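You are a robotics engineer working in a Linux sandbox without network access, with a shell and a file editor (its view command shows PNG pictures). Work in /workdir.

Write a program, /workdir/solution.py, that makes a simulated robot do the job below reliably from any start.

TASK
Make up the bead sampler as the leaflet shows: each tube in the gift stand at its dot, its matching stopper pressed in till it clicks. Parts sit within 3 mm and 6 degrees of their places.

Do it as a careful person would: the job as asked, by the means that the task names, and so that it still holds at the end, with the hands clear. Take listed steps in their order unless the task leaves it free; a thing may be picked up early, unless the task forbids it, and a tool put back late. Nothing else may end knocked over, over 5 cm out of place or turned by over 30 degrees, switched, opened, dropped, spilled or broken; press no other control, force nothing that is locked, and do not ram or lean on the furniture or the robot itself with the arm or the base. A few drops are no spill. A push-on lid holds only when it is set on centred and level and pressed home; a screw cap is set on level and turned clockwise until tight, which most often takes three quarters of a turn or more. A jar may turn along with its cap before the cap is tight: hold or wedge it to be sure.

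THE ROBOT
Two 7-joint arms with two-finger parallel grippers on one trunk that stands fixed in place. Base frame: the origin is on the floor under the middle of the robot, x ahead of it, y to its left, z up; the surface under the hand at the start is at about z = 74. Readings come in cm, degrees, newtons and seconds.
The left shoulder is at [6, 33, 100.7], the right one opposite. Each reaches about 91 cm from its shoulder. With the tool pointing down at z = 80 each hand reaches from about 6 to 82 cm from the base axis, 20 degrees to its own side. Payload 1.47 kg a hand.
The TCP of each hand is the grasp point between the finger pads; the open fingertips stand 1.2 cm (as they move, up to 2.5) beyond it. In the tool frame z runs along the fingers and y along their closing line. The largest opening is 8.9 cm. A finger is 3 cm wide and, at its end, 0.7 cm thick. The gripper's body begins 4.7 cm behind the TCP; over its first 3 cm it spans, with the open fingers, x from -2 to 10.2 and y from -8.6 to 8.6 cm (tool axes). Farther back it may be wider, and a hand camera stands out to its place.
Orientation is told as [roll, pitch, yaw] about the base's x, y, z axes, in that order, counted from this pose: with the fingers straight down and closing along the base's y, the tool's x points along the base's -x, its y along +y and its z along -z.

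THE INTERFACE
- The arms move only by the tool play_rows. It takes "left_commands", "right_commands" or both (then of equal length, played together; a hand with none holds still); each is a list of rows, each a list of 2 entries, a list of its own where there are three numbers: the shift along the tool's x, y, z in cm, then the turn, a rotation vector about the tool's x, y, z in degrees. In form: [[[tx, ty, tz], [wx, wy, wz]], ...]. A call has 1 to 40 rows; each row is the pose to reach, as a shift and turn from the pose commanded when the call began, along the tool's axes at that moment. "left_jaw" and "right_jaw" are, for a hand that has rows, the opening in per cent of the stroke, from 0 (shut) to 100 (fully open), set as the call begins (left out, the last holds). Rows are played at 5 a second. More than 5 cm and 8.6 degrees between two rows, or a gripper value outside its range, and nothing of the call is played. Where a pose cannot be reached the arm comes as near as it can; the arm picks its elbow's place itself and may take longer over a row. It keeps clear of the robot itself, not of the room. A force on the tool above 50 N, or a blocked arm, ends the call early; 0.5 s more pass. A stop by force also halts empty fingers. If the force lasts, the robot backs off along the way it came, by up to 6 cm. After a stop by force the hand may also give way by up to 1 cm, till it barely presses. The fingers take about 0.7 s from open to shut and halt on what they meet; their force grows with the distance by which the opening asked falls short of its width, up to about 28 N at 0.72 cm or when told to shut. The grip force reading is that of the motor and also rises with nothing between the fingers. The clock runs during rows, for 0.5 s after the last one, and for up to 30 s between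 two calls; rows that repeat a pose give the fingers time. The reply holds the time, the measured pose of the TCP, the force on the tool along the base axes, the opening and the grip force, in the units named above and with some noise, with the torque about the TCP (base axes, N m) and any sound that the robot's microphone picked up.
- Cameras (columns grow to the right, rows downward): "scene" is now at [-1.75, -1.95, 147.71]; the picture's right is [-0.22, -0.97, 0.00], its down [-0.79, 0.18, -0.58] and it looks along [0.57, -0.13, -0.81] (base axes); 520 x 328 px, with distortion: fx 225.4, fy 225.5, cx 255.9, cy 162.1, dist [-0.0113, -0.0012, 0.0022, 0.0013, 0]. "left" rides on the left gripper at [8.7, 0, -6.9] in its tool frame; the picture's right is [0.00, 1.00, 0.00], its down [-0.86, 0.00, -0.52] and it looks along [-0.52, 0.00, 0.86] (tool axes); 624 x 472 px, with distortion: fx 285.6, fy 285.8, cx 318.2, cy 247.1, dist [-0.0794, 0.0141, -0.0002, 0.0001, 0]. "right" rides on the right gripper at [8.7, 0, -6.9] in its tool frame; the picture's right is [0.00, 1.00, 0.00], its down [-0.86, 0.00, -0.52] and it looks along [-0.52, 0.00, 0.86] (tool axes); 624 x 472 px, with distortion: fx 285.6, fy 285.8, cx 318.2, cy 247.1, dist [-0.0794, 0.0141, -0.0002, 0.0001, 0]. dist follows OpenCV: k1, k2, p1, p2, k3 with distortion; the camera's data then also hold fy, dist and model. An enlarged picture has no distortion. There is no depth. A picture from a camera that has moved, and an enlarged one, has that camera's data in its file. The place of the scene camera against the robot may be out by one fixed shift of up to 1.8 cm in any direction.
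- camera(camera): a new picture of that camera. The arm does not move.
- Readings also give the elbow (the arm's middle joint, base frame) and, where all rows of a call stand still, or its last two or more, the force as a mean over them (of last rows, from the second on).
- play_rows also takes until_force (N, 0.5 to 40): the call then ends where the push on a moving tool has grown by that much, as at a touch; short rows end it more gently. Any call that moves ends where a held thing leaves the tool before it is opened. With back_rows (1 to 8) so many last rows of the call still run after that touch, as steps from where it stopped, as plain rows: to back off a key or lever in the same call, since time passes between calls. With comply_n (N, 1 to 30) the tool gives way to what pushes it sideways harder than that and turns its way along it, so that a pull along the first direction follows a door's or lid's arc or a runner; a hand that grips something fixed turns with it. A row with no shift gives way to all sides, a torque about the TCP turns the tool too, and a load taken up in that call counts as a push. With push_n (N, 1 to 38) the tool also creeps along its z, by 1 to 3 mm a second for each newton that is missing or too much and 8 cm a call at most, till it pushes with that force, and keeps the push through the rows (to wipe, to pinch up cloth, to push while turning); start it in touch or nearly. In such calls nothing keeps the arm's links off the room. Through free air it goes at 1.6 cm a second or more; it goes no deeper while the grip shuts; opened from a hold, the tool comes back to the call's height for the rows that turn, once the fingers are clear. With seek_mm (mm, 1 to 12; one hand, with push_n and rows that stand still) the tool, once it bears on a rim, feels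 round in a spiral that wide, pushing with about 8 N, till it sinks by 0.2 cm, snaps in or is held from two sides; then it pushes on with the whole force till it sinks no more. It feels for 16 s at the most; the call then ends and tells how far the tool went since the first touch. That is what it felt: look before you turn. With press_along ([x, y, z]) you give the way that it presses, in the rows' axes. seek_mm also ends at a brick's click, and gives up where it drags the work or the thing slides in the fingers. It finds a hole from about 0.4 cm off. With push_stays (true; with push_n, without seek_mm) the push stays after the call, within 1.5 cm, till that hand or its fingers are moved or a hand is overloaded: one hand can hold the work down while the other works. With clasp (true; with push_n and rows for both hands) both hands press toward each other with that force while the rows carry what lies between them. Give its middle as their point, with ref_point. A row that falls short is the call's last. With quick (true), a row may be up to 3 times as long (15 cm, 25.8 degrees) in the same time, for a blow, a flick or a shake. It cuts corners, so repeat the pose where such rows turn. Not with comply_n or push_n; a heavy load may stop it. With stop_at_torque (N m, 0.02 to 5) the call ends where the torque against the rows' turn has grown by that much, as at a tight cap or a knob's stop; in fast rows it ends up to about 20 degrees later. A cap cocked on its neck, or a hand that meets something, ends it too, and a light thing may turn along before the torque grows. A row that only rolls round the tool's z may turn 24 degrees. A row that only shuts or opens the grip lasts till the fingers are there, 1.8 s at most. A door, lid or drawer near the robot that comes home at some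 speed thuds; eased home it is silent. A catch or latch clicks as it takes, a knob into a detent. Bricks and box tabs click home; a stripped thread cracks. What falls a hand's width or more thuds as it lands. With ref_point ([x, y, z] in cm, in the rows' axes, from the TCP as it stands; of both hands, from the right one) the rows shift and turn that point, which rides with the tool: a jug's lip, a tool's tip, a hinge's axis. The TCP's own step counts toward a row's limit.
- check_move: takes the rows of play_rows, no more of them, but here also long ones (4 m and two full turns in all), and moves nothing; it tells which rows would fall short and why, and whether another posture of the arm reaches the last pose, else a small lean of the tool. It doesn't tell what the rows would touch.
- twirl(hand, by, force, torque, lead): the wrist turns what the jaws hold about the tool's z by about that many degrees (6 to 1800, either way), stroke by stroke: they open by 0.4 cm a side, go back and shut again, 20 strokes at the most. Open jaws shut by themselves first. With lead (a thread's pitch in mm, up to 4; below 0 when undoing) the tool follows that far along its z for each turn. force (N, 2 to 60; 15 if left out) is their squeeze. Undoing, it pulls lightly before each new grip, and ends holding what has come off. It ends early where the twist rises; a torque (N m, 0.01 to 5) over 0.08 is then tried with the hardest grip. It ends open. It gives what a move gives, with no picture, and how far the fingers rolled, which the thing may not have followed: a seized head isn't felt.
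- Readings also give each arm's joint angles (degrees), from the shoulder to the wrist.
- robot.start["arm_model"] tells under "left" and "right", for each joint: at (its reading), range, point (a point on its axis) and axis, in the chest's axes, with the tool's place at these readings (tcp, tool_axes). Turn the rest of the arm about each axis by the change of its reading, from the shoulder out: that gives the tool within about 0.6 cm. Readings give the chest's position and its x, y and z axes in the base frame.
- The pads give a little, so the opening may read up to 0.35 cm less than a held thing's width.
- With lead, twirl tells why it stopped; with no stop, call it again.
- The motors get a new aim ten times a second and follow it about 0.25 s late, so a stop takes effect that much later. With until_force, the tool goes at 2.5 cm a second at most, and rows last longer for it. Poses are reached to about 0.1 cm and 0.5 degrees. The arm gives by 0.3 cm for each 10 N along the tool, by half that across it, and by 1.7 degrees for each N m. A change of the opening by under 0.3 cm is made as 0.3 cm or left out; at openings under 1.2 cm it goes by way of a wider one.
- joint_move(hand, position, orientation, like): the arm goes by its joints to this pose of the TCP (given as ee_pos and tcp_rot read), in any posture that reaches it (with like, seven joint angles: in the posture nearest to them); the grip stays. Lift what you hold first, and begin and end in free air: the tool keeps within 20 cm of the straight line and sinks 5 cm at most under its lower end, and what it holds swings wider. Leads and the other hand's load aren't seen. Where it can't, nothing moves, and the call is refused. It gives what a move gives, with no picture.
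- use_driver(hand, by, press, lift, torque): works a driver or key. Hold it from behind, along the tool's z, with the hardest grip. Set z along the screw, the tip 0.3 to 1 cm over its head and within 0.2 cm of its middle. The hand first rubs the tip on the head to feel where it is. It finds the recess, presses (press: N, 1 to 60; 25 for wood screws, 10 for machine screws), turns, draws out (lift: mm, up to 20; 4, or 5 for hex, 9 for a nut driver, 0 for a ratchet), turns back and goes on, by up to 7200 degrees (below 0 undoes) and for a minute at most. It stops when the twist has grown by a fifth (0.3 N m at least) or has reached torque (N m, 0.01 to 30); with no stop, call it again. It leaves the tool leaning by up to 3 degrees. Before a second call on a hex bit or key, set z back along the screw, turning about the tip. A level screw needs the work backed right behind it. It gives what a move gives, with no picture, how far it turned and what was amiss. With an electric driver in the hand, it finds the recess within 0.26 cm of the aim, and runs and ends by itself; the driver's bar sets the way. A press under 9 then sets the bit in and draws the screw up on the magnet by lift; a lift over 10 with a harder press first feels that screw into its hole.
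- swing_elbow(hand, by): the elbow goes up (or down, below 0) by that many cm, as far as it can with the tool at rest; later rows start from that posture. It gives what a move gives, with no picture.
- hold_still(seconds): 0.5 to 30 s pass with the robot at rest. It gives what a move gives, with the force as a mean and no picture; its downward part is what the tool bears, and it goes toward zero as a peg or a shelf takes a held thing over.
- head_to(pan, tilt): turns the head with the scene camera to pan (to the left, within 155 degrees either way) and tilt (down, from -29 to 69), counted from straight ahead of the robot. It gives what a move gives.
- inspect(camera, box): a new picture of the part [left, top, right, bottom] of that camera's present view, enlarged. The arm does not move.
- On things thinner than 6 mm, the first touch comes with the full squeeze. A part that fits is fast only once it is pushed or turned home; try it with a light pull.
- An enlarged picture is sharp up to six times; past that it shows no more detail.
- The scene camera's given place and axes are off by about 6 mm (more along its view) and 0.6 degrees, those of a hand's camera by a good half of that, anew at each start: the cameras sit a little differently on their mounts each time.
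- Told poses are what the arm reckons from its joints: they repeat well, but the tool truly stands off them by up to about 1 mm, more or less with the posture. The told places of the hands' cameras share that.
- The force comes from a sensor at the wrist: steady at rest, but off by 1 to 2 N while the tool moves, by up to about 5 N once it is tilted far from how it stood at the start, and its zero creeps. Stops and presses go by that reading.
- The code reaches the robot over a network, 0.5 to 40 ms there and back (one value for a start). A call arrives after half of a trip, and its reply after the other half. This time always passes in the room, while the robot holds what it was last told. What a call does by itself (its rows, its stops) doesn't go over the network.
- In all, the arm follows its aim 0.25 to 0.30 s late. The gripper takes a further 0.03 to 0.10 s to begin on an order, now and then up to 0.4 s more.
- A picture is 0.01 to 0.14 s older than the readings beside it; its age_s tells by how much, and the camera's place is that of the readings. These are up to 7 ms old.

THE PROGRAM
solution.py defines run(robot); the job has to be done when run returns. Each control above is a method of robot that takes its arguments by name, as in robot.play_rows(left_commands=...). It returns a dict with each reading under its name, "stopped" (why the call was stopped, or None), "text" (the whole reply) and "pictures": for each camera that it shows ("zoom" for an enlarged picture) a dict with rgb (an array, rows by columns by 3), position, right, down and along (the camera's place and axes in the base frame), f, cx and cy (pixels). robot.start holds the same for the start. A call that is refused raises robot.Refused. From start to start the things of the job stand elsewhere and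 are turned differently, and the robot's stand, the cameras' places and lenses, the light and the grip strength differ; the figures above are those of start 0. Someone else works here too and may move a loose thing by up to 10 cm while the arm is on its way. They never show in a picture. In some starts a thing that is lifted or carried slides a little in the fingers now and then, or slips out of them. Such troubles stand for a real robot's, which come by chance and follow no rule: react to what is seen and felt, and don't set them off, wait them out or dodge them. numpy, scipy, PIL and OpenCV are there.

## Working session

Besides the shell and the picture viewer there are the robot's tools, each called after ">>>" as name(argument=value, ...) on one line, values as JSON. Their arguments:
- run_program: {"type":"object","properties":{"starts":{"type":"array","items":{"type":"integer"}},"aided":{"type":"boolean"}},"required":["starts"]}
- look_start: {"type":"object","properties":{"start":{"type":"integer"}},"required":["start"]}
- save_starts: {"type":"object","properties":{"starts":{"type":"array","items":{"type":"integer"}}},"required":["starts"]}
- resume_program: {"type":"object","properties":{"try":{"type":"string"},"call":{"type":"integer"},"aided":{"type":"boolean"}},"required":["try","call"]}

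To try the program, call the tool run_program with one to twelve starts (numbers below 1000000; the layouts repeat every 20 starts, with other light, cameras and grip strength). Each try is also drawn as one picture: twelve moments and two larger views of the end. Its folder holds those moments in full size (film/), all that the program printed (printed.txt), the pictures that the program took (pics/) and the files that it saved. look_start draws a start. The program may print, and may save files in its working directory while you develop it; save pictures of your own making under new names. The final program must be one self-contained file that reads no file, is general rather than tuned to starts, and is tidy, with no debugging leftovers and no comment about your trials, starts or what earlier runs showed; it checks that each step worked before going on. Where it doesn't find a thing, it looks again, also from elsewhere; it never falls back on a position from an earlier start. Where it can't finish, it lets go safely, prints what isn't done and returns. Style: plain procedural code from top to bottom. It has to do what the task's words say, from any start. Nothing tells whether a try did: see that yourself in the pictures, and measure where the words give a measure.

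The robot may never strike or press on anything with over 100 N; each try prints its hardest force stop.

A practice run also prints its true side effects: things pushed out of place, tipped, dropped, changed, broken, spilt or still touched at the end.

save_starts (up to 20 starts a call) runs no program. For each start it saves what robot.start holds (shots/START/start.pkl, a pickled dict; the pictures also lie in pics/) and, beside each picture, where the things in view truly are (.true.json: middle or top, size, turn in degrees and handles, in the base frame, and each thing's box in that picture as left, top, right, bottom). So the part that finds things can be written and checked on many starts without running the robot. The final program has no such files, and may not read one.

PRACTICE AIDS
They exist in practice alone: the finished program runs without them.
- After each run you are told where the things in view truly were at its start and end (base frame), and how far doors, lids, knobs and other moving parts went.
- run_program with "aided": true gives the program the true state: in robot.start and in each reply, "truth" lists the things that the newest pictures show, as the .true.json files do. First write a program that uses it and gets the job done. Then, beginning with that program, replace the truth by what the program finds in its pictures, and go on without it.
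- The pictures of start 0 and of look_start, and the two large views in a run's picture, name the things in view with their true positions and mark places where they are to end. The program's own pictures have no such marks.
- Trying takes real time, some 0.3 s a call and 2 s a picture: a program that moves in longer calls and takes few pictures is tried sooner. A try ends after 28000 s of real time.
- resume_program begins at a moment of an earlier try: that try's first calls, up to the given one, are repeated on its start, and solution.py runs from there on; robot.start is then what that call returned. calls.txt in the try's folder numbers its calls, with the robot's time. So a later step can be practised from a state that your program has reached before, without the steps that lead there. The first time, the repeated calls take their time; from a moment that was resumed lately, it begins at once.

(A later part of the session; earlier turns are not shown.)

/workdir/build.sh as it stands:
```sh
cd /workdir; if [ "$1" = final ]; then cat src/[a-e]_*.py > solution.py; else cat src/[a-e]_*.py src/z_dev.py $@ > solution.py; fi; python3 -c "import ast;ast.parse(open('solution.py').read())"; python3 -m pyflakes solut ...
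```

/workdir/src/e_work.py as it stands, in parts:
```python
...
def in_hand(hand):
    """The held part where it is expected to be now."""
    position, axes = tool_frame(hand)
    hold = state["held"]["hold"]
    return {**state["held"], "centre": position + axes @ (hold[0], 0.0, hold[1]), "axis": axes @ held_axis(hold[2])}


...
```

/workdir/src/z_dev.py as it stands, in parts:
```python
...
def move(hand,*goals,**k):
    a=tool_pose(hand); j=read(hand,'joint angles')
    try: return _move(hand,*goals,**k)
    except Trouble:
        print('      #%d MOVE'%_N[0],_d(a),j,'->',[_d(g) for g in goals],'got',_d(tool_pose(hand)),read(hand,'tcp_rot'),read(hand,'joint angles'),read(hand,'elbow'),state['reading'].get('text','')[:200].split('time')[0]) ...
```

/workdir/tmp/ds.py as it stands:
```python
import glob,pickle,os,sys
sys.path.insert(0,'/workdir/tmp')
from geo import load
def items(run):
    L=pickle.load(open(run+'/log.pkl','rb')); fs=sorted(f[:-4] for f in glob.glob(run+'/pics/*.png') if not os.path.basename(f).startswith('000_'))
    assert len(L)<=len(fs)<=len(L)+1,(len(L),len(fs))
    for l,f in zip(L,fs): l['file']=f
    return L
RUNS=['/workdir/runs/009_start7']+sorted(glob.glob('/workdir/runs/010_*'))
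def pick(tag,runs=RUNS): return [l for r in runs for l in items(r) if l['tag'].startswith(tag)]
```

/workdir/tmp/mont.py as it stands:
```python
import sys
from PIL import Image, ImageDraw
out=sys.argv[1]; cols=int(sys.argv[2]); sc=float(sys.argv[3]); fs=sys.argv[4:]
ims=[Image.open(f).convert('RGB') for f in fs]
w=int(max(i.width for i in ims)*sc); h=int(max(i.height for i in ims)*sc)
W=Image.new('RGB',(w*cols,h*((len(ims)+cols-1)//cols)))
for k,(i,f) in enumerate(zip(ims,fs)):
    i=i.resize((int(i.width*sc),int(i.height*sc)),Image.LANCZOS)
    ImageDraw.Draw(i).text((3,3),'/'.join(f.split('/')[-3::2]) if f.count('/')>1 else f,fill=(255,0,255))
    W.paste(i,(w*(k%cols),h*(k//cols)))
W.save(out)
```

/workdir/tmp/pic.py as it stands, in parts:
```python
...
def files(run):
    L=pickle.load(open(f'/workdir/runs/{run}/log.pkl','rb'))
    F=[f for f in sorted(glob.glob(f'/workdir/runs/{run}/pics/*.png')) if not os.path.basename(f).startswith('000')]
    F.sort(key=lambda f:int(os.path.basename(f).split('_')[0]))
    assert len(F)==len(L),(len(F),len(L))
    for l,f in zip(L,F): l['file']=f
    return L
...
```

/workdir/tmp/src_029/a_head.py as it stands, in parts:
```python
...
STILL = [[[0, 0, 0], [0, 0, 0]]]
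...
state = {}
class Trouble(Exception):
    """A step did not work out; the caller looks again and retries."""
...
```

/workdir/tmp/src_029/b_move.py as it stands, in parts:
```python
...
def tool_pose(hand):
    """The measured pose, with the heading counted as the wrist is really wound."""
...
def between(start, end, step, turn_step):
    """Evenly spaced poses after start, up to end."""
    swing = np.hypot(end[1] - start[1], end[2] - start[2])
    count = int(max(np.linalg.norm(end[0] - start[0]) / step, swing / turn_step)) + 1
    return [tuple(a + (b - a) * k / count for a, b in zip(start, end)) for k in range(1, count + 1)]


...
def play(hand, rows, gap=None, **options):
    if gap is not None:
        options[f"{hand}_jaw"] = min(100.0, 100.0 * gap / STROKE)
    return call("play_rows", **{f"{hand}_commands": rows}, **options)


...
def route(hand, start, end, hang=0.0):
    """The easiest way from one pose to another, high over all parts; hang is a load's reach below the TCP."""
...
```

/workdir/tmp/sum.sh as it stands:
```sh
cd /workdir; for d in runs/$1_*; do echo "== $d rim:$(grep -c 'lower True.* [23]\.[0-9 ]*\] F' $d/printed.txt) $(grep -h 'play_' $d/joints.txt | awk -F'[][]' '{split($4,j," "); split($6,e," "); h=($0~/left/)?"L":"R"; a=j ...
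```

>>> resume_program(try="028_start145", call=175)

```text
start 145: the program ran to its end; ended at 349 s after 42 calls; force stops 0; side effects: none; picture: runs/030_start145/film.png
truly, at the start (base frame, cm): red bead tube middle [51.5, 16.5, 79.2], turned -90.0 degrees; orange bead tube middle [35.2, 21.6, 78.9], turned 57.0 degrees; yellow bead tube middle [37.9, 8.6, 78.9], turned -81.0 degrees; green bead tube middle [51.5, 11.0, 79.2], turned -90.0 degrees; blue bead tube middle [51.5, 22.0, 79.2], turned -90.0 degrees; red stopper middle [34.6, -36.1, 76.2], turned 162.0 degrees; orange stopper middle [48.3, -24.2, 76.2], turned 35.0 degrees; yellow stopper middle [46.0, -29.8, 76.2], turned 149.0 degrees; green stopper middle [54.2, -31.8, 76.2], turned 44.0 degrees; blue stopper middle [44.1, -25.4, 76.2], turned -90.0 degrees; walnut gift stand middle [47.5, -7.0, 77.0], turned -90.0 degrees; cream project board middle [45.0, -7.0, 75.8], turned -90.0 degrees; leaflet middle [74.5, -14.5, 87.3], turned -82.0 degrees
truly, at the end (base frame, cm): red bead tube middle [48.0, 1.4, 79.7], turned -88.0 degrees; orange bead tube middle [47.9, -2.7, 79.7], turned 55.0 degrees; yellow bead tube middle [48.1, -7.0, 79.7], turned -81.0 degrees; green bead tube middle [48.1, -11.1, 79.7], turned -90.0 degrees; blue bead tube middle [48.1, -15.4, 79.7], turned -90.0 degrees; red stopper middle [48.0, 1.4, 83.7], turned 165.0 degrees; orange stopper middle [47.9, -2.7, 83.7], turned -153.0 degrees; yellow stopper middle [46.0, -29.8, 76.2], turned 149.0 degrees; green stopper middle [54.2, -31.8, 76.2], turned 44.0 degrees; blue stopper middle [44.1, -25.4, 76.2], turned -90.0 degrees; walnut gift stand middle [47.5, -7.0, 77.0], turned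 -90.0 degrees; cream project board middle [45.0, -7.0, 75.8], turned -90.0 degrees; leaflet middle [74.5, -14.5, 87.3], turned -82.0 degrees
```

```bash
cd /workdir; grep -v '^ *$' runs/030_start145/printed.txt | cut -c1-220
```

```text
  #175 278s close_viewpoints (([52.51 -8.83 91.  ], -60.00, 0.00), ([ 42.12 -14.83  91.  ], -60.00, 0.00))[np.float64(1.0), np.float64(1.0)] [0.1]
  #179 284s look_into None [5.6]
  #187 301s search_views orange stopper [ 48.38 -19.89  75.91] ax[0. 0. 1.] o0.55 t0.66 m0.48 [2.5]
  #187 301s close_viewpoints (([ 48.76 -26.21  91.  ], -195.00, 0.00), ([ 51.86 -14.61  91.  ], -195.00, 0.00))[np.float64(0.0), np.float64(0.0)] [0.0]
  #191 308s look_into orange stopper [ 48.29 -19.73  76.43] ax[-0.05 -1.    0.  ] o0.80 t0.80 m0.93 [2.1]
  #192 308s plan_to_seat (right, ([ 48.2  -21.44  78.24], -273.01, -35.00), ([48.17 -4.49 85.37], -90.00, 54.78)) [1.2]
  #194 315s refit pick_up orange stopper [ 48.38 -19.61  76.43] ax[-0.04 -1.    0.02] o0.88 t0.75 m1.01 [0.1]
  #196 319s lower False [ 0.   -0.01 -0.  ] F[ 0.  -0.3  0.5] [0.0]
  #197 319s fit_hold [-0.37  2.47 53.67] -> [-0.27  2.37 54.26] y-0.02 o0.85 [0.2]
  #201 329s fit_hold [-0.37  2.47 53.67] -> [ 0.09  2.33 53.14] y0.04 o0.93 [0.2]
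  #201 329s refit see_opening orange tube [48.25 -2.39 79.75] ax[0. 0. 1.] o0.94 t0.60 m1.74 [0.1]
  #201 329s see_opening [0.08 0.3  0.  ] [0.1]
  #204 334s lower True [0.02 0.06 1.09] F[ 0.3 -0.8  1. ] [0.0]
  #207 336s fit_hold [ 0.09  2.33 53.14] -> [-0.11  2.41 53.24] y0.03 o0.92 [0.2]
  #207 336s refit see_opening orange tube [48.26 -2.42 79.75] ax[0. 0. 1.] o0.94 t0.60 m1.74 [0.1]
  #207 336s see_opening [0.1  0.27 0.  ] [0.1]
  #210 341s lower True [0.03 0.08 0.94] F[ 0.1 -0.8  0.8] [0.0]
      #211 heard: snap
  #214 346s press True [48.15 -4.26 85.46] F[ 2.6 -2.3  2.6] [0.0]
  #217 349s refit seat_part orange stopper [48.12 -2.5  83.71] ax[0. 0. 1.] o0.83 t0.02 m0.14 [0.2]
cpu 14 mem 254
```

```bash
cd /workdir; grep -h -B3 -A1 'stop play_rows' runs/02[0-8]_*/printed.txt | grep -v 'fit_hold\|^--' | cut -c1-260 | head -80
```

```text
  #209 320s refit pick_up yellow stopper [ 57.05 -34.91  76.27] ax[0. 0. 1.] o0.84 t0.97 m1.09 [0.1]
  #211 323s lower False [ 0.08 -0.06 -0.  ] F[ 0.2 -0.2 -0.6] [0.0]
      #214 stop play_rows stopped in row 9 (right hand): the held thing left the tool; the commanded pose is now the measured one
      #214 heard: thud stopped in row 9 (right hand): the held thing le
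  #306 399s refit pick_up yellow stopper [ 63.12 -27.92  76.3 ] ax[0. 0. 1.] o0.83 t0.96 m1.07 [0.1]
  #308 403s lower False [ 0.05 -0.03 -0.05] F[-0.1 -0.3 -0.5] [0.0]
      #311 stop play_rows stopped in row 8 (right hand): the held thing left the tool; the commanded pose is now the measured one
      #311 heard: thud stopped in row 8 (right hand): the held thing le
  #872 796s lower False [0.08 0.01 0.03] F[ 0.2 -0.1 -0.5] [0.0]
      #877 stop play_rows stopped in row 2 (right hand): the held thing left the tool; the commanded pose is now the measured one
      #877 MOVE ([ 47.14 -23.6   81.46], -89.90, 0.20) [-26.3   7.5  38.8 138.1  -7.7  36.2 -71.7] -> ['([ 47.24 -23.63  79.64], -90.00, 0.71)'] got ([ 47.28 -23.66  79.74], -89.90, 0.60) [  0.    0.6 -89.9] [-25.7  10.8  37.5 138.3 -10.8  33.4 -69.7] [ 15.99 
The yellow stopper: the right hand stopped: stopped in row 2 (right hand): the held thing left the tool; the commanded pose is now the measured one.
      #878 stop play_rows stopped in row 3 (right hand): the held thing left the tool; the commanded pose is now the measured one
Trouble: the right hand stopped: stopped in row 3 (right hand): the held thing left the tool; the commanded pose is now the measured one.
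  #1038 901s refit pick_up yellow stopper [ 49.89 -32.32  76.32] ax[0.01 0.01 1.  ] o0.85 t0.97 m1.10 [0.1]
  #1040 905s lower False [ 0.03  0.   -0.03] F[ 0.2 -0.2 -0.2] [0.0]
      #1043 stop play_rows stopped in row 9 (right hand): the held thing left the tool; the commanded pose is now the measured one
      #1043 heard: thud stopped in row 9 (right hand): the held thing le
  #86 155s refit pick_up yellow tube [47.48  4.65 78.95] ax[0. 0. 1.] o0.74 t0.64 m1.31 [0.1]
  #88 159s lower False [-0.07 -0.01 -0.07] F[ 0.   0.1 -0.1] [0.0]
      #91 stop play_rows stopped in row 11 (right hand): the held thing left the tool; the commanded pose is now the measured one
      #91 MOVE ([47.42  4.63 82.49], -89.60, -0.10) [ 15.5  30.2  30.3 105.3 -19.8  49.6 -34.9] -> ['([47.42  4.63 94.5 ], -89.60, -0.10)', '([ 57.98 -12.08  94.5 ], -90.00, -0.10)', '([ 57.98 -12.08  92.38], -90.00, -0.10)'] got ([ 57.92 -12.12  93.72], -90.0
  #114 211s refit pick_up yellow tube [ 65.68 -10.1   76.3 ] ax[0.87 0.49 0.  ] o0.65 t0.57 m1.02 [0.1]
  #116 215s lower False [-0.02  0.04 -0.04] F[ 0.2 -0.1 -0.2] [0.0]
      #119 stop play_rows stopped in row 4 (right hand): the held thing left the tool; the commanded pose is now the measured one
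      #119 MOVE ([67.75 -8.89 77.9 ], -150.80, -0.10) [ 10.6  51.9  16.2  72.9 -15.   57.4  -0.2] -> ['([67.75 -8.89 94.5 ], -150.80, -0.10)', '([ 47.12 -18.32  94.5 ], -90.00, -0.29)', '([ 47.12 -18.32  80.91], -90.00, -0.29)'] got ([67.67 -8.86 90.55], -150.
  #256 390s refit pick_up yellow stopper [ 63.19 -27.95  76.28] ax[0. 0. 1.] o0.85 t0.97 m1.11 [0.1]
  #258 394s lower False [-0.06  0.07 -0.04] F[ 0.  -0.2 -0.7] [0.0]
      #261 stop play_rows stopped in row 8 (right hand): the held thing left the tool; the commanded pose is now the measured one
      #261 heard: thud stopped in row 8 (right hand): the held thing le
  #279 408s refit check_work yellow stopper [47.92 -2.04 83.66] ax[0. 0. 1.] o0.91 t0.65 m0.99 [0.1]
  #279 408s refit check_work green stopper [48.   -6.29 83.58] ax[0. 0. 1.] o0.88 t0.90 m1.11 [0.1]
  #279 408s refit check_work blue stopper [ 47.99 -10.56  83.62] ax[0. 0. 1.] o0.88 t0.96 m1.16 [0.1]
      #280 stop play_rows stopped in row 9 (right hand): the arm was blocked; the commanded pose is now the measured one
      #280 MOVE ([42.24 -7.5  98.97], -44.80, 0.00) [-65.3  22.  109.  118.8 -22.1  70.1 -82.3] -> ['([42.24 -7.5  98.97], -44.80, 0.00)', '([ 28. -35. 104.], -90.00, 0.00)', '([ 28. -35. 104.], -90.00, 0.00)'] got ([ 32.7  -26.05 102.81], -75.60, 0.00) [  0.9
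  #215 325s refit pick_up green stopper [ 59.32 -39.13  76.31] ax[0. 0. 1.] o0.75 t0.96 m0.92 [0.1]
  #217 329s lower False [ 0.02 -0.06  0.03] F[0.7 0.1 1.2] [0.0]
      #220 stop play_rows stopped in row 6 (right hand): the held thing left the tool; the commanded pose is now the measured one
      #220 MOVE ([ 59.34 -39.19  78.59], -90.30, -0.20) [-17.4  27.8  11.5 112.1  -8.5  41.2 -90.5] -> ['([ 59.34 -39.19  91.  ], -90.30, -0.20)', '([ 58.01 -11.77  91.  ], -90.00, -0.20)', '([ 58.01 -11.77  89.93], -90.00, -0.20)'] got ([ 59.03 -34.73  91.03]
  #229 347s refit pick_up green stopper [ 59.76 -39.56  76.36] ax[-0.64  0.62  0.45] o0.55 t0.97 m0.59 [0.1]
  #231 351s lower False [ 0.04 -0.05  0.  ] F[0.1 0.5 1.2] [0.0]
      #234 stop play_rows stopped in row 6 (right hand): the held thing left the tool; the commanded pose is now the measured one
      #234 MOVE ([ 59.17 -39.02  78.32], -43.40, -14.90) [   0.    23.1   -5.2  124.1  -19.4   22.3 -123.9] -> ['([ 59.17 -39.02  91.  ], -43.40, -14.90)', '([ 58.01 -16.27  91.  ], -90.00, 48.47)', '([ 58.01 -16.27  89.24], -90.00, 48.47)'] got ([ 59.02 -36.8
  #99 159s refit pick_up orange tube [35.1  21.59 78.91] ax[0. 0. 1.] o0.76 t0.50 m1.20 [0.1]
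  #101 163s lower False [ 0.01 -0.02  0.02] F[ 0.1 -0.3  0.3] [0.0]
      #104 stop play_rows stopped in row 10 (left hand): the held thing left the tool; the commanded pose is now the measured one
      #104 heard: thud stopped in row 10 (left hand): the held thing le
  #123 197s refit pick_up orange tube [41.08 10.2  78.96] ax[0. 0. 1.] o0.80 t0.42 m1.19 [0.1]
  #125 201s lower False [ 0.01  0.04 -0.01] F[ 0.3 -0.5  0.5] [0.0]
      #128 stop play_rows stopped in row 9 (left hand): the held thing left the tool; the commanded pose is now the measured one
      #128 MOVE ([41.09 10.25 82.56], 90.30, -0.30) [  4.5   4.3  28.5 138.5  -3.9  37.9 -53.7] -> ['([41.09 10.25 94.5 ], 90.30, -0.30)', '([48.15 -2.77 94.5 ], 90.00, -0.30)', '([48.15 -2.77 92.44], 90.00, -0.30)'] got ([46.81 -0.29 94.53], 89.90, -0.40) [ 0
  #145 235s see_opening [0.09 0.05 0.  ] [0.1]
  #148 242s lower True [0.01 0.02 0.39] F[ 0.2 -0.1  0.7] [0.0]
  #151 245s refit seat_part red tube [47.95  6.47 79.77] ax[0. 0. 1.] o0.88 t0.71 m1.73 [0.2]
      #152 stop play_rows stopped in row 13 (left hand): the arm was blocked (arm near the robot's body); the commanded pose is now the measured one
      #152 MOVE ([47.96  6.42 89.4 ], 89.80, 0.00) [  8.8  10.7  24.6 117.5  -5.6  52.9 -53.8] -> ['([47.96  6.42 90.  ], 89.80, 0.00)', '([ 2.5  32.97 91.  ], 90.00, 0.00)', '([ 2.5  32.97 91.  ], 90.00, 0.00)'] got ([19.15 23.26 90.51], 89.70, 0.50) [-0.4  0
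  #168 266s refit pick_up orange stopper [ 48.57 -24.06  76.45] ax[0. 0. 1.] o0.81 t0.98 m1.04 [0.2]
  #170 270s lower False [-0.02 -0.    0.02] F[ 0.5 -0.2  0.3] [0.0]
      #173 stop play_rows stopped in row 8 (right hand): the held thing left the tool; the commanded pose is now the measured one
      #173 MOVE ([ 48.55 -24.06  78.73], -135.10, 0.10) [ -6.8  12.4  18.3 136.2  -7.3  32.1 -27.7] -> ['([ 48.55 -24.06  91.  ], -135.10, 0.10)', '([48.17 -3.33 91.  ], -90.00, 0.10)', '([48.17 -3.33 89.92], -90.00, 0.10)'] got ([ 48.31 -13.58  91.01], -111.9
```

```bash
cd /workdir; cat > tmp/drop.py <<'EOF'

_go=go_to; _DR={}
def go_to(hand,goal,gap=None,hang=0.0):
    p=state['held']
    if p and _s._getframe(2).f_code.co_name=='take_aim':
        key=p['kind'],p['colour']
        if 'rng' not in _DR: _DR['rng']=np.random.default_rng(int(state['robot'].start['pictures']['scene']['rgb'].sum()))
        rng=_DR['rng']
        if key not in _DR:
            _DR[key]=1
            if rng.random()<0.45:
                a=tool_pose(hand); way=route(hand,a,goal,hang); poses=[]
                for s,e in zip([a]+way,way): poses+=between(s,e,1.0,5.0)
                k=int(len(poses)*(0.15+0.85*rng.random()**0.7))
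                if rng.random()<0.15: k=len(poses)-1
                pre=[w for w in way if any(np.allclose(w[0],q[0]) and abs(w[1]-q[1])+abs(w[2]-q[2])<1e-6 for q in poses[:k])]
                move(hand,*pre,poses[k])
                print('DROP',key,in_hand(hand)['centre'])
                play(hand,STILL*3,4.0); play(hand,STILL*4,0.0)
                raise Trouble('test drop')
    return _go(hand,goal,gap,hang)
EOF
sh build.sh tmp/drop.py
```

```text
(no output)
```

>>> run_program(starts=[129,145,140,141,142,144])

```text
start 129: the program ran to its end; ended at 605 s after 373 calls; force stops 0; side effects: none; picture: runs/031_start129/film.png
truly, at the start (base frame, cm): red bead tube middle [51.5, 21.5, 79.2], turned -90.0 degrees; orange bead tube middle [39.4, 29.9, 78.9], turned -127.0 degrees; yellow bead tube middle [37.5, 19.3, 78.9], turned 26.0 degrees; green bead tube middle [51.5, 16.0, 79.2], turned -90.0 degrees; blue bead tube middle [51.6, 37.2, 75.1], turned -179.0 degrees; red stopper middle [45.0, -30.1, 76.2], turned -45.0 degrees; orange stopper middle [48.8, -19.6, 76.2], turned -180.0 degrees; yellow stopper middle [47.0, -25.0, 76.2], turned -90.0 degrees; green stopper middle [51.0, -26.9, 76.2], turned -5.0 degrees; blue stopper middle [42.4, -23.3, 76.2], turned 75.0 degrees; walnut gift stand middle [47.5, -2.0, 77.0], turned -90.0 degrees; cream project board middle [45.0, -2.0, 75.8], turned -90.0 degrees
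truly, at the end (base frame, cm): red bead tube middle [47.9, 6.3, 79.7], turned -89.0 degrees; orange bead tube middle [47.9, 2.1, 79.7], turned -130.0 degrees; yellow bead tube middle [47.9, -1.9, 79.7], turned 26.0 degrees; green bead tube middle [48.0, -6.2, 79.7], turned -91.0 degrees; blue bead tube middle [47.9, -10.4, 79.7], turned 134.0 degrees; red stopper middle [47.9, 6.3, 83.7], turned -45.0 degrees; orange stopper middle [47.9, 2.1, 83.7], turned 151.0 degrees; yellow stopper middle [47.9, -1.9, 83.7], turned -40.0 degrees; green stopper middle [48.0, -6.2, 83.7], turned 165.0 degrees; blue stopper middle [47.9, -10.4, 83.7], turned 75.0 degrees

start 145: the program ran to its end; ended at 1138 s after 692 calls; force stops 0; side effects: none; picture: runs/031_start145/film.png
truly, at the start (base frame, cm): red bead tube middle [51.5, 16.5, 79.2], turned -90.0 degrees; orange bead tube middle [35.2, 21.6, 78.9], turned 57.0 degrees; yellow bead tube middle [37.9, 8.6, 78.9], turned -81.0 degrees; green bead tube middle [51.5, 11.0, 79.2], turned -90.0 degrees; blue bead tube middle [51.5, 22.0, 79.2], turned -90.0 degrees; red stopper middle [34.6, -36.1, 76.2], turned 162.0 degrees; orange stopper middle [48.3, -24.2, 76.2], turned 35.0 degrees; yellow stopper middle [46.0, -29.8, 76.2], turned 149.0 degrees; green stopper middle [54.2, -31.8, 76.2], turned 44.0 degrees; blue stopper middle [44.1, -25.4, 76.2], turned -90.0 degrees; walnut gift stand middle [47.5, -7.0, 77.0], turned -90.0 degrees; cream project board middle [45.0, -7.0, 75.8], turned -90.0 degrees; leaflet middle [74.5, -14.5, 87.3], turned -82.0 degrees
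truly, at the end (base frame, cm): red bead tube middle [48.0, 1.4, 79.7], turned -93.0 degrees; orange bead tube middle [48.0, -2.7, 79.7], turned 57.0 degrees; yellow bead tube middle [48.0, -7.0, 79.7], turned -79.0 degrees; green bead tube middle [48.0, -11.2, 79.7], turned -72.0 degrees; blue bead tube middle [48.0, -15.3, 79.7], turned 87.0 degrees; red stopper middle [48.0, 1.4, 83.7], turned -141.0 degrees; orange stopper middle [48.0, -2.7, 83.7], turned 80.0 degrees; yellow stopper middle [48.0, -7.0, 83.7], turned 151.0 degrees; green stopper middle [48.0, -11.2, 83.7], turned 45.0 degrees; blue stopper middle [48.0, -15.3, 83.7], turned -90.0 degrees; walnut gift stand middle [47.6, -6.9, 77.0], turned -90.0 degrees; cream project board middle [45.0, -7.0, 75.8], turned -90.0 degrees

start 140: the program ran to its end; ended at 1225 s after 641 calls; force stops 0; side effects: none; picture: runs/031_start140/film.png
truly, at the start (base frame, cm): red bead tube middle [53.0, 12.7, 78.9], turned 47.0 degrees; orange bead tube middle [49.6, 21.9, 78.9], turned 4.0 degrees; yellow bead tube middle [42.6, 8.9, 78.9], turned -55.0 degrees; green bead tube middle [56.5, 6.0, 79.2], turned -90.0 degrees; blue bead tube middle [58.2, 20.8, 78.9], turned -30.0 degrees; red stopper middle [42.6, -36.7, 76.2], turned -99.0 degrees; orange stopper middle [60.0, -23.1, 76.2], turned 119.0 degrees; yellow stopper middle [50.5, -32.3, 76.2], turned 127.0 degrees; green stopper middle [58.6, -37.5, 76.2], turned -156.0 degrees; blue stopper middle [44.2, -25.3, 76.2], turned -36.0 degrees; walnut gift stand middle [52.5, -12.0, 77.0], turned -90.0 degrees; cream project board middle [50.0, -12.0, 75.8], turned -90.0 degrees
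truly, at the end (base frame, cm): red bead tube middle [52.9, -3.6, 79.7], turned 46.0 degrees; orange bead tube middle [53.0, -7.8, 79.7], turned 5.0 degrees; yellow bead tube middle [53.0, -11.9, 79.7], turned 11.0 degrees; green bead tube middle [53.0, -16.1, 79.7], turned -101.0 degrees; blue bead tube middle [53.0, -20.3, 79.7], turned -120.0 degrees; red stopper middle [52.9, -3.6, 83.7], turned -99.0 degrees; orange stopper middle [53.0, -7.7, 84.3], turned -174.0 degrees; yellow stopper middle [53.0, -12.0, 83.7], turned 46.0 degrees; green stopper middle [53.0, -16.1, 83.7], turned -156.0 degrees; blue stopper middle [53.0, -20.3, 83.7], turned -36.0 degrees; walnut gift stand middle [52.5, -11.9, 77.0], turned -90.0 degrees; cream project board middle [50.0, -12.0, 75.8], turned -90.0 degrees

start 141: the program ran to its end; ended at 2467 s after 1340 calls; force stops 0; side effects: none; picture: runs/031_start141/film.png
truly, at the start (base frame, cm): red bead tube middle [61.5, 21.5, 79.2], turned -90.0 degrees; orange bead tube middle [47.1, 26.8, 78.9], turned 61.0 degrees; yellow bead tube middle [50.9, 13.3, 78.9], turned 42.0 degrees; green bead tube middle [61.5, 16.0, 79.2], turned -90.0 degrees; blue bead tube middle [61.5, 27.0, 79.2], turned -90.0 degrees; red stopper middle [51.0, -27.3, 76.2], turned -47.0 degrees; orange stopper middle [63.7, -20.8, 76.2], turned 59.0 degrees; yellow stopper middle [57.0, -25.0, 76.2], turned -90.0 degrees; green stopper middle [61.4, -27.3, 76.2], turned -54.0 degrees; blue stopper middle [43.1, -15.4, 76.2], turned 112.0 degrees; walnut gift stand middle [57.5, -2.0, 77.0], turned -90.0 degrees; cream project board middle [55.0, -2.0, 75.8], turned -90.0 degrees
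truly, at the end (base frame, cm): red bead tube middle [58.1, 6.4, 79.7], turned -91.0 degrees; orange bead tube middle [58.0, 2.2, 79.7], turned 59.0 degrees; yellow bead tube middle [58.0, -2.1, 79.7], turned 69.0 degrees; green bead tube middle [57.9, -6.3, 79.7], turned -84.0 degrees; blue bead tube middle [57.9, -10.5, 79.7], turned -90.0 degrees; red stopper middle [58.1, 6.4, 83.7], turned -58.0 degrees; orange stopper middle [58.0, 2.2, 83.7], turned 153.0 degrees; yellow stopper middle [58.0, -2.1, 83.7], turned -119.0 degrees; green stopper middle [57.9, -6.3, 83.7], turned -30.0 degrees; blue stopper middle [57.9, -10.5, 83.7], turned 171.0 degrees

start 142: the program ran to its end; ended at 842 s after 494 calls; force stops 0; side effects: none; picture: runs/031_start142/film.png
truly, at the start (base frame, cm): red bead tube middle [61.5, 21.5, 79.2], turned -90.0 degrees; orange bead tube middle [51.8, 31.8, 78.9], turned 110.0 degrees; yellow bead tube middle [47.4, 22.1, 78.9], turned 116.0 degrees; green bead tube middle [58.2, 16.3, 78.9], turned 28.0 degrees; blue bead tube middle [65.1, 30.4, 78.9], turned -132.0 degrees; red stopper middle [48.8, -27.0, 76.2], turned -157.0 degrees; orange stopper middle [64.7, -10.1, 76.2], turned -128.0 degrees; yellow stopper middle [56.0, -23.5, 76.2], turned 86.0 degrees; green stopper middle [65.0, -28.3, 76.2], turned -52.0 degrees; blue stopper middle [46.7, -19.9, 76.2], turned -69.0 degrees; walnut gift stand middle [57.5, -2.0, 77.0], turned -90.0 degrees; cream project board middle [55.0, -2.0, 75.8], turned -90.0 degrees
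truly, at the end (base frame, cm): red bead tube middle [57.9, 6.5, 79.7], turned -79.0 degrees; orange bead tube middle [57.9, 2.1, 79.7], turned 103.0 degrees; yellow bead tube middle [57.9, -2.1, 79.7], turned 116.0 degrees; green bead tube middle [57.9, -6.3, 79.7], turned 28.0 degrees; blue bead tube middle [57.9, -10.4, 79.7], turned -133.0 degrees; red stopper middle [48.8, -27.0, 76.2], turned -157.0 degrees; orange stopper middle [57.9, 2.1, 83.7], turned -19.0 degrees; yellow stopper middle [57.9, -2.1, 83.7], turned 84.0 degrees; green stopper middle [57.9, -6.3, 83.7], turned -52.0 degrees; blue stopper middle [57.9, -10.4, 83.7], turned -97.0 degrees

start 144: the program ran to its end; ended at 804 s after 524 calls; force stops 0; side effects: none; picture: runs/031_start144/film.png
truly, at the start (base frame, cm): red bead tube middle [61.5, 16.5, 79.2], turned -90.0 degrees; orange bead tube middle [47.4, 17.5, 78.9], turned 162.0 degrees; yellow bead tube middle [45.0, 12.7, 78.9], turned 53.0 degrees; green bead tube middle [58.9, 8.1, 78.9], turned -17.0 degrees; blue bead tube middle [64.3, 26.5, 78.9], turned 93.0 degrees; red stopper middle [46.9, -35.2, 76.2], turned -76.0 degrees; orange stopper middle [60.7, -26.3, 76.2], turned 85.0 degrees; yellow stopper middle [57.0, -30.0, 76.2], turned -90.0 degrees; green stopper middle [59.3, -39.2, 76.2], turned -32.0 degrees; blue stopper middle [47.9, -22.9, 76.2], turned -70.0 degrees; walnut gift stand middle [57.5, -7.0, 77.0], turned -90.0 degrees; cream project board middle [55.0, -7.0, 75.8], turned -90.0 degrees
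truly, at the end (base frame, cm): red bead tube middle [57.9, 1.5, 79.7], turned -61.0 degrees; orange bead tube middle [57.8, -2.7, 79.7], turned -71.0 degrees; yellow bead tube middle [57.8, -6.8, 79.7], turned 54.0 degrees; green bead tube middle [57.8, -11.1, 79.7], turned -17.0 degrees; blue bead tube middle [57.8, -15.3, 79.7], turned 139.0 degrees; red stopper middle [57.9, 1.5, 83.7], turned 116.0 degrees; orange stopper middle [57.8, -2.7, 83.7], turned 84.0 degrees; yellow stopper middle [57.8, -6.8, 83.7], turned -100.0 degrees; green stopper middle [57.8, -11.1, 83.7], turned -31.0 degrees; blue stopper middle [57.8, -15.3, 83.7], turned -70.0 degrees
```

```bash
cd /workdir; for d in runs/031_*; do echo "== $d"; grep -v '^ *$' $d/printed.txt | grep -v '^ ' | sed 's/; the commanded.*//; s/the \(left\|right\) hand stopped: stopped in //' | cut -c1-150 | grep -v 'test drop' | uniq -c; done
```

```text
== runs/031_start129
      1 DROP ('tube', 'orange') [47.05  5.13 90.76]
      1 The orange tube: no hand has a clear way to it.
      1 DROP ('tube', 'red') [49.93 15.07 90.96]
      1 DROP ('stopper', 'orange') [ 48.77 -17.6   88.73]
      1 DROP ('stopper', 'yellow') [ 46.95 -24.85  86.78]
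      1 DROP ('stopper', 'green') [ 49.41 -16.26  88.73]
      1 The bead sampler is made up.
      1 cpu 90 mem 499
== runs/031_start140
      1 DROP ('tube', 'blue') [55.33 -0.73 90.85]
      1 DROP ('tube', 'green') [ 53.02 -16.34  88.79]
      1 DROP ('tube', 'yellow') [ 52.55 -11.24  90.77]
      1 DROP ('stopper', 'orange') [53.1  -8.39 87.54]
      1 The orange stopper is not to be found.
      1 DROP ('stopper', 'yellow') [ 53.03 -12.68  87.73]
      1 The yellow stopper is not to be found.
      2 The orange stopper is not to be found.
      1 Not done: orange stopper.
      1 cpu 271 mem 492
== runs/031_start141
      1 DROP ('tube', 'yellow') [50.82 13.31 86.09]
      1 DROP ('tube', 'orange') [58.    2.15 88.87]
      1 DROP ('stopper', 'red') [57.93  5.83 87.7 ]
      1 DROP ('stopper', 'orange') [60.12 -6.86 88.73]
      1 The green stopper: row 9 (right hand): the held thing left the tool
      1 DROP ('stopper', 'blue') [ 57.08 -11.32  88.62]
     18 The blue stopper: the hand touched something on its way down.
      1 The bead sampler is made up.
      1 cpu 389 mem 462
== runs/031_start142
      1 DROP ('tube', 'orange') [55.21 15.39 90.97]
      1 DROP ('tube', 'red') [58.35  7.31 90.96]
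      1 The red tube: the hand touched something on its way down.
      1 The red tube is not to be found.
      1 The red tube: the hand touched something on its way down.
      1 The red tube: it is no longer where it was.
      1 The red tube is not to be found.
      1 DROP ('stopper', 'orange') [62.96 -7.04 88.76]
      1 The orange stopper: its opening is not to be seen.
      1 DROP ('stopper', 'blue') [ 46.81 -20.02  85.96]
      1 Not done: red tube, red stopper.
      1 cpu 149 mem 459
== runs/031_start144
      1 DROP ('tube', 'orange') [56.73 -0.07 90.74]
      1 DROP ('tube', 'red') [61.48 16.51 88.99]
      1 DROP ('stopper', 'red') [ 52.47 -16.96  88.51]
      1 DROP ('stopper', 'yellow') [ 57.84 -12.31  88.77]
      1 The yellow stopper: it does not go into its opening.
      1 The bead sampler is made up.
      1 cpu 120 mem 459
== runs/031_start145
      1 DROP ('tube', 'blue') [50.39 10.22 90.95]
      1 The green tube: row 9 (left hand): the held thing left the tool
      5 The green tube: the hand touched something on its way down.
      1 The green tube: row 5 (right hand): the held thing left the tool
      1 DROP ('stopper', 'red') [ 39.18 -23.91  88.75]
      1 The bead sampler is made up.
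      1 cpu 155 mem 471
```

```bash
cd /workdir; grep -v '^ *$' runs/031_start140/printed.txt | awk '/DROP \(.stopper., .orange/{p=1} p' | grep -v close_view | cut -c1-170 | head -50; echo ======; grep -v '^ *$' runs/031_start142/printed.txt | awk '/DROP \(.tube., .red/{p=1} p' | grep -v close_view | cut -c1-170 | head -48
```

```text
DROP ('stopper', 'orange') [53.1  -8.39 87.54]
The orange stopper: test drop.
  #288 512s look_into None [0.4]
  #297 524s search_views None [5.4]
  #306 544s search_views None [7.8]
  #316 567s search_views orange stopper [57.63 -5.75 78.87] ax[-0.52 -0.82  0.24] o0.65 t0.84 m0.70 [3.0]
  #322 581s look_into None [1.8]
  #322 581s search_views None [0.3]
  #331 597s search_views None [5.9]
  #341 620s search_views None [3.5]
The orange stopper is not to be found.
  #345 628s look_into yellow stopper [ 50.55 -32.32  76.34] ax[0. 0. 1.] o0.83 t0.98 m1.08 [0.5]
  #346 628s plan_to_seat (right, ([ 50.55 -32.32  78.59], -90.00, 0.00), ([ 53.04 -12.07  85.9 ], -90.00, 0.00)) [1.5]
  #348 633s refit pick_up yellow stopper [ 50.52 -32.31  76.34] ax[0. 0. 1.] o0.84 t0.98 m1.10 [0.1]
  #350 637s lower False [ 0.02 -0.03  0.01] F[ 0.6  0.  -0.5] [0.0]
  #351 637s fit_hold [ 0.05  2.26 -0.3 ] -> [ 0.02  2.32 -0.13] y-0.07 o0.85 [0.2]
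DROP ('stopper', 'yellow') [ 53.03 -12.68  87.73]
The yellow stopper: test drop.
  #362 657s look_into None [4.6]
  #371 675s search_views None [12.5]
  #380 704s search_views yellow stopper [ 58.42 -20.06  76.55] ax[-0.38  0.72  0.57] o0.80 t0.91 m0.99 [1.0]
  #386 715s look_into None [1.9]
  #386 715s search_views yellow stopper [ 53.62 -14.8   82.88] ax[-0.59  0.42  0.69] o0.73 t0.69 m0.75 [4.1]
  #390 725s look_into None [4.2]
  #390 725s search_views yellow stopper [ 57.   -15.37  77.77] ax[-0.1   0.67  0.73] o0.69 t0.69 m0.70 [3.6]
  #394 737s look_into None [3.3]
  #402 751s search_views yellow stopper [ 56.66 -10.74  79.38] ax[-0.29 -0.69  0.67] o0.53 t0.38 m0.35 [8.9]
  #408 771s look_into None [3.2]
  #408 771s search_views None [4.8]
  #416 792s search_views yellow stopper [ 49.93 -14.49  77.52] ax[ 0.64 -0.09  0.76] o0.53 t0.25 m0.29 [4.5]
  #422 807s look_into None [3.4]
  #422 807s search_views None [2.0]
  #430 824s search_views None [3.9]
The yellow stopper is not to be found.
  #434 832s look_into green stopper [ 58.67 -37.56  76.25] ax[0. 0. 1.] o0.78 t0.96 m0.99 [0.4]
  #435 832s plan_to_seat (right, ([ 58.67 -37.56  78.5 ], -90.00, 0.00), ([ 53.02 -16.27  85.9 ], -90.00, 0.00)) [1.1]
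  #437 836s refit pick_up green stopper [ 58.62 -37.56  76.26] ax[0. 0. 1.] o0.75 t0.95 m0.92 [0.1]
  #439 840s lower False [-0.04 -0.11  0.02] F[ 0.2 -0.2 -0.6] [0.0]
  #440 840s fit_hold [ 0.11  2.27 -0.1 ] -> [ 0.13  2.24 -0.09] y0.00 o0.79 [0.2]
  #443 845s fit_hold [ 0.11  2.27 -0.1 ] -> [0.14 2.19 0.27] y-0.01 o0.83 [0.2]
  #443 845s refit see_opening green tube [ 52.96 -16.24  79.75] ax[0. 0. 1.] o0.69 t0.11 m0.48 [0.1]
  #443 845s see_opening [-0.06  0.03  0.  ] [0.1]
  #446 850s lower True [0.05 0.04 0.65] F[ 0.3 -0.4  0. ] [0.0]
      #447 heard: snap
  #451 856s press True [ 52.96 -16.33  85.87] F[1.7 0.  1.2] [0.0]
  #454 858s refit seat_part green stopper [ 52.96 -16.22  83.67] ax[0. 0. 1.] o0.81 t0.96 m1.04 [0.1]
  #458 863s look_into blue stopper [ 44.29 -25.34  76.29] ax[0. 0. 1.] o0.79 t0.98 m1.00 [0.5]
  #459 863s plan_to_seat (right, ([ 44.29 -25.34  78.54], -90.00, 0.00), ([ 53.   -20.47  85.9 ], -90.00, 0.00)) [1.6]
  #461 867s refit pick_up blue stopper [ 44.19 -25.36  76.3 ] ax[0. 0. 1.] o0.80 t0.98 m1.03 [0.1]
  #463 871s lower False [-0.    0.01 -0.04] F[ 0.1 -0.2 -0.6] [0.0]
======
DROP ('tube', 'red') [58.35  7.31 90.96]
The red tube: test drop.
  #148 238s look_into red tube [59.39  6.42 77.96] ax[-1.    0.04  0.07] o0.51 t0.42 m0.61 [3.9]
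  #148 238s plan_to_seat None [0.6]
  #148 238s plan_to_turn None [1.2]
  #149 238s plan_by_ends (left, ([59.39  6.55 79.37], 87.50, 5.00), ([47.21 12.49 77.71], 87.50, 5.00)) [0.9]
  #152 250s lower True [ 0.02 -0.02  1.24] F[-0.2 -0.2  0.5] [0.0]
The red tube: the hand touched something on its way down.
  #160 263s look_into None [3.5]
  #169 283s search_views None [3.4]
  #178 301s search_views None [6.9]
  #188 323s search_views red tube [61.22  7.24 76.61] ax[-0.95  0.15 -0.28] o0.65 t0.41 m0.87 [1.6]
  #194 334s look_into None [2.7]
  #194 334s search_views None [0.5]
  #204 352s search_views None [7.2]
  #214 375s search_views None [2.5]
The red tube is not to be found.
  #222 389s search_views red tube [60.91  7.04 77.1 ] ax[-0.94  0.16 -0.29] o0.65 t0.42 m0.89 [0.6]
  #228 399s look_into None [2.3]
  #228 399s search_views None [0.5]
  #239 417s search_views red tube [58.6   5.1  78.99] ax[-0.51  0.78 -0.36] o0.57 t0.33 m0.66 [7.9]
  #243 430s look_into red tube [56.79  6.42 78.  ] ax[1.   0.02 0.06] o0.58 t0.50 m0.81 [3.2]
  #243 430s plan_to_seat None [0.6]
  #243 430s plan_to_turn None [1.2]
  #244 430s plan_by_ends (left, ([56.79  6.54 79.41], 91.03, 5.00), ([47.2  12.49 77.71], 91.03, 5.00)) [0.9]
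  #247 442s lower True [ 0.07 -0.    1.18] F[-0.2 -0.4  1.2] [0.0]
The red tube: the hand touched something on its way down.
  #255 456s look_into red tube [60.1   6.09 82.61] ax[0.89 0.43 0.17] o0.52 t0.38 m0.60 [3.3]
  #256 456s plan_to_seat (left, ([62.51  7.26 84.18], 206.12, -15.00), ([58.38  7.35 82.65], 75.00, 65.33)) [0.3]
  #259 467s refit pick_up red tube [60.54  6.64 82.6 ] ax[0.83 0.54 0.17] o0.12 t0.49 m0.00 [0.1]
The red tube: it is no longer where it was.
  #265 479s look_into None [3.1]
  #273 494s search_views None [4.2]
  #282 513s search_views None [9.3]
  #292 537s search_views red tube [60.9   6.99 77.08] ax[-0.93  0.19 -0.3 ] o0.68 t0.44 m0.96 [0.6]
  #298 547s look_into None [2.5]
  #298 547s search_views None [0.3]
  #308 564s search_views None [7.6]
  #318 588s search_views None [1.6]
The red tube is not to be found.
  #322 595s look_into orange stopper [ 64.82 -10.19  76.28] ax[0. 0. 1.] o0.85 t0.97 m1.10 [0.5]
  #323 595s plan_to_seat (right, ([ 64.82 -10.19  78.53], -165.00, 0.00), ([58.09  2.1  85.9 ], -90.00, 0.00)) [3.0]
  #325 602s refit pick_up orange stopper [ 64.76 -10.17  76.28] ax[0. 0. 1.] o0.79 t0.98 m1.01 [0.1]
  #327 606s lower False [-0.03 -0.06  0.03] F[-0.4 -0.5 -0.2] [0.0]
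  #328 606s fit_hold [ 0.05  2.28 -0.1 ] -> [0.09 2.22 0.01] y-0.04 o0.79 [0.2]
DROP ('stopper', 'orange') [62.96 -7.04 88.76]
      #331 heard: thud
The orange stopper: test drop.
```

```bash
cd /workdir; cat tmp/pic.py tmp/rep.py; ls runs/031_start140/pics | head -8
```

```text
# pic.py run:call ... -> montage of the pictures taken in those calls
import sys,glob,pickle,subprocess,os
def files(run):
    L=pickle.load(open(f'/workdir/runs/{run}/log.pkl','rb'))
    F=[f for f in sorted(glob.glob(f'/workdir/runs/{run}/pics/*.png')) if not os.path.basename(f).startswith('000')]
    F.sort(key=lambda f:int(os.path.basename(f).split('_')[0]))
    assert len(F)==len(L),(len(F),len(L))
    for l,f in zip(L,F): l['file']=f
    return L
if __name__=='__main__':
    fs=[]
    for a in sys.argv[3:]:
        run,ns=a.split(':'); L={l['n']:l['file'] for l in files(run)}
        fs+=[L[int(n)] for n in ns.split(',')]
    subprocess.run(['python3','/workdir/tmp/mont.py','/workdir/tmp/a.png',sys.argv[1],sys.argv[2]]+fs)
from off import *
from pic import files
_C={}
def get(run,n):
    if run not in _C: _C[run]={l['n']:l for l in files(run)}
    l=_C[run][n]; reset(); st.update(l['state']); st['reading']={}
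    return view({**l,'file':l['file'][:-4]})
def d(x): return f"{x['colour']} {x['kind']} {x['centre']} ax{x['axis']} o{x.get('outline',0):.2f} t{x.get('tint',0):.2f} m{S.merit(x) if 'tint' in x else 0:.2f}"
def outline(v,p):
    ring,_=S.circle(28); fr,_=S.own_frames(v,p['centre'][None],p['axis'][None])
    return draw(v,np.vstack([p['centre']+(r*ring+h*S.UP)@fr[0] for h,r,*_ in S.RIMS[p['kind']]]))
000_left.json
000_left.png
000_right.json
000_right.png
000_scene.json
000_scene.png
003_scene.json
003_scene.png
```

```bash
cd /workdir/tmp; cat off.py; python3 - <<'EOF'
from pic import files
for r,a,b in(('031_start140',284,390),('031_start142',143,165),('031_start142',222,256)):
    print([(l['n'],l['by'][-3] if l['by'][-3]!='g' else l['by'][-4]) for l in files(r) if a<=l['n']<=b])
EOF
python3 pic.py 3 0.7 031_start140:286,288,319,322 031_start142:146,148
```

```text
import sys,types,json,pickle,time,numpy as np,cv2,glob,os
sys.path.insert(0,'/workdir/tmp')
from geo import load
from ds import *
from PIL import Image
from scipy.spatial.transform import Rotation
S=types.ModuleType('S')
exec(compile(''.join(open(f).read() for f in sorted(glob.glob('/workdir/src/[a-e]_*.py'))),'sol','exec'),S.__dict__)
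st=S.state
def reset():
    st.clear(); st.update(mount={k:np.zeros(6) for k in('left','right','scene')},white={k:np.ones(3,np.float32)*180 for k in('left','right','scene')},parts={},reading={})
def view(l):
    h=l.get('hand','scene')
    if h!='scene':
        p,A=l['frame']; st['reading'].update({h+'_ee_pos':p,h+'_tcp_rot':Rotation.from_matrix(A@np.diag([-1,1,-1.])).as_euler('xyz',degrees=True),h+'_finger_gap':l['gap']})
    return S.make_view(h,load(l['file']))
def draw(v,pts,col=(255,0,255),im=None):
    im=np.ascontiguousarray(v['rgb'].clip(0,255).astype(np.uint8)) if im is None else im
    for u in S.project(v,np.reshape(pts,(-1,3))):
        if abs(u).max()<5000: cv2.circle(im,(int(u[0]*16),int(u[1]*16)),14,col,-1,cv2.LINE_AA,4)
    return im
def sheet(ims,cols,name='/workdir/tmp/a.png',sc=1):
    ims=[cv2.resize(i,(int(624*sc),int(472*sc)),interpolation=cv2.INTER_AREA) for i in ims]; ims+=[0*ims[0]]*(-len(ims)%cols)
    Image.fromarray(np.vstack([np.hstack(ims[k:k+cols]) for k in range(0,len(ims),cols)])).save(name)
np.set_printoptions(precision=2,suppress=True,linewidth=170)
[(285, 'attempt'), (288, 'attempt'), (290, 'hunt'), (293, 'hunt'), (295, 'hunt'), (297, 'hunt'), (300, 'wide_views'), (302, 'wide_views'), (304, 'wide_views'), (306, 'wide_views'), (310, 'wide_views'), (312, 'wide_views'), (314, 'wide_views'), (316, 'wide_views'), (320, 'attempt'), (322, 'attempt'), (325, 'wide_views'), (327, 'wide_views'), (329, 'wide_views'), (331, 'wide_views'), (335, 'wide_views'), (337, 'wide_views'), (339, 'wide_views'), (341, 'wide_views'), (343, 'attempt'), (345, 'attempt'), (348, 'advance'), (351, 'advance'), (359, 'attempt'), (362, 'attempt'), (364, 'hunt'), (367, 'hunt'), (369, 'hunt'), (371, 'hunt'), (374, 'wide_views'), (376, 'wide_views'), (378, 'wide_views'),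 (380, 'wide_views'), (384, 'attempt'), (386, 'attempt'), (388, 'attempt'), (390, 'attempt')]
[(146, 'attempt'), (148, 'attempt'), (157, 'attempt'), (160, 'attempt'), (163, 'hunt'), (165, 'hunt')]
[(222, 'wide_views'), (226, 'attempt'), (228, 'attempt'), (230, 'wide_views'), (233, 'wide_views'), (236, 'wide_views'), (239, 'wide_views'), (241, 'attempt'), (243, 'attempt'), (253, 'attempt'), (255, 'attempt')]Traceback (most recent call last):
  File "/workdir/tmp/pic.py", line 14, in <module>
    fs+=[L[int(n)] for n in ns.split(',')]
         ~^^^^^^^^
KeyError: 286
```

```bash
cd /workdir/tmp; python3 pic.py 3 0.75 031_start140:285,288,320,322,384,386 031_start142:146,148,241
```

```text
(no output)
```

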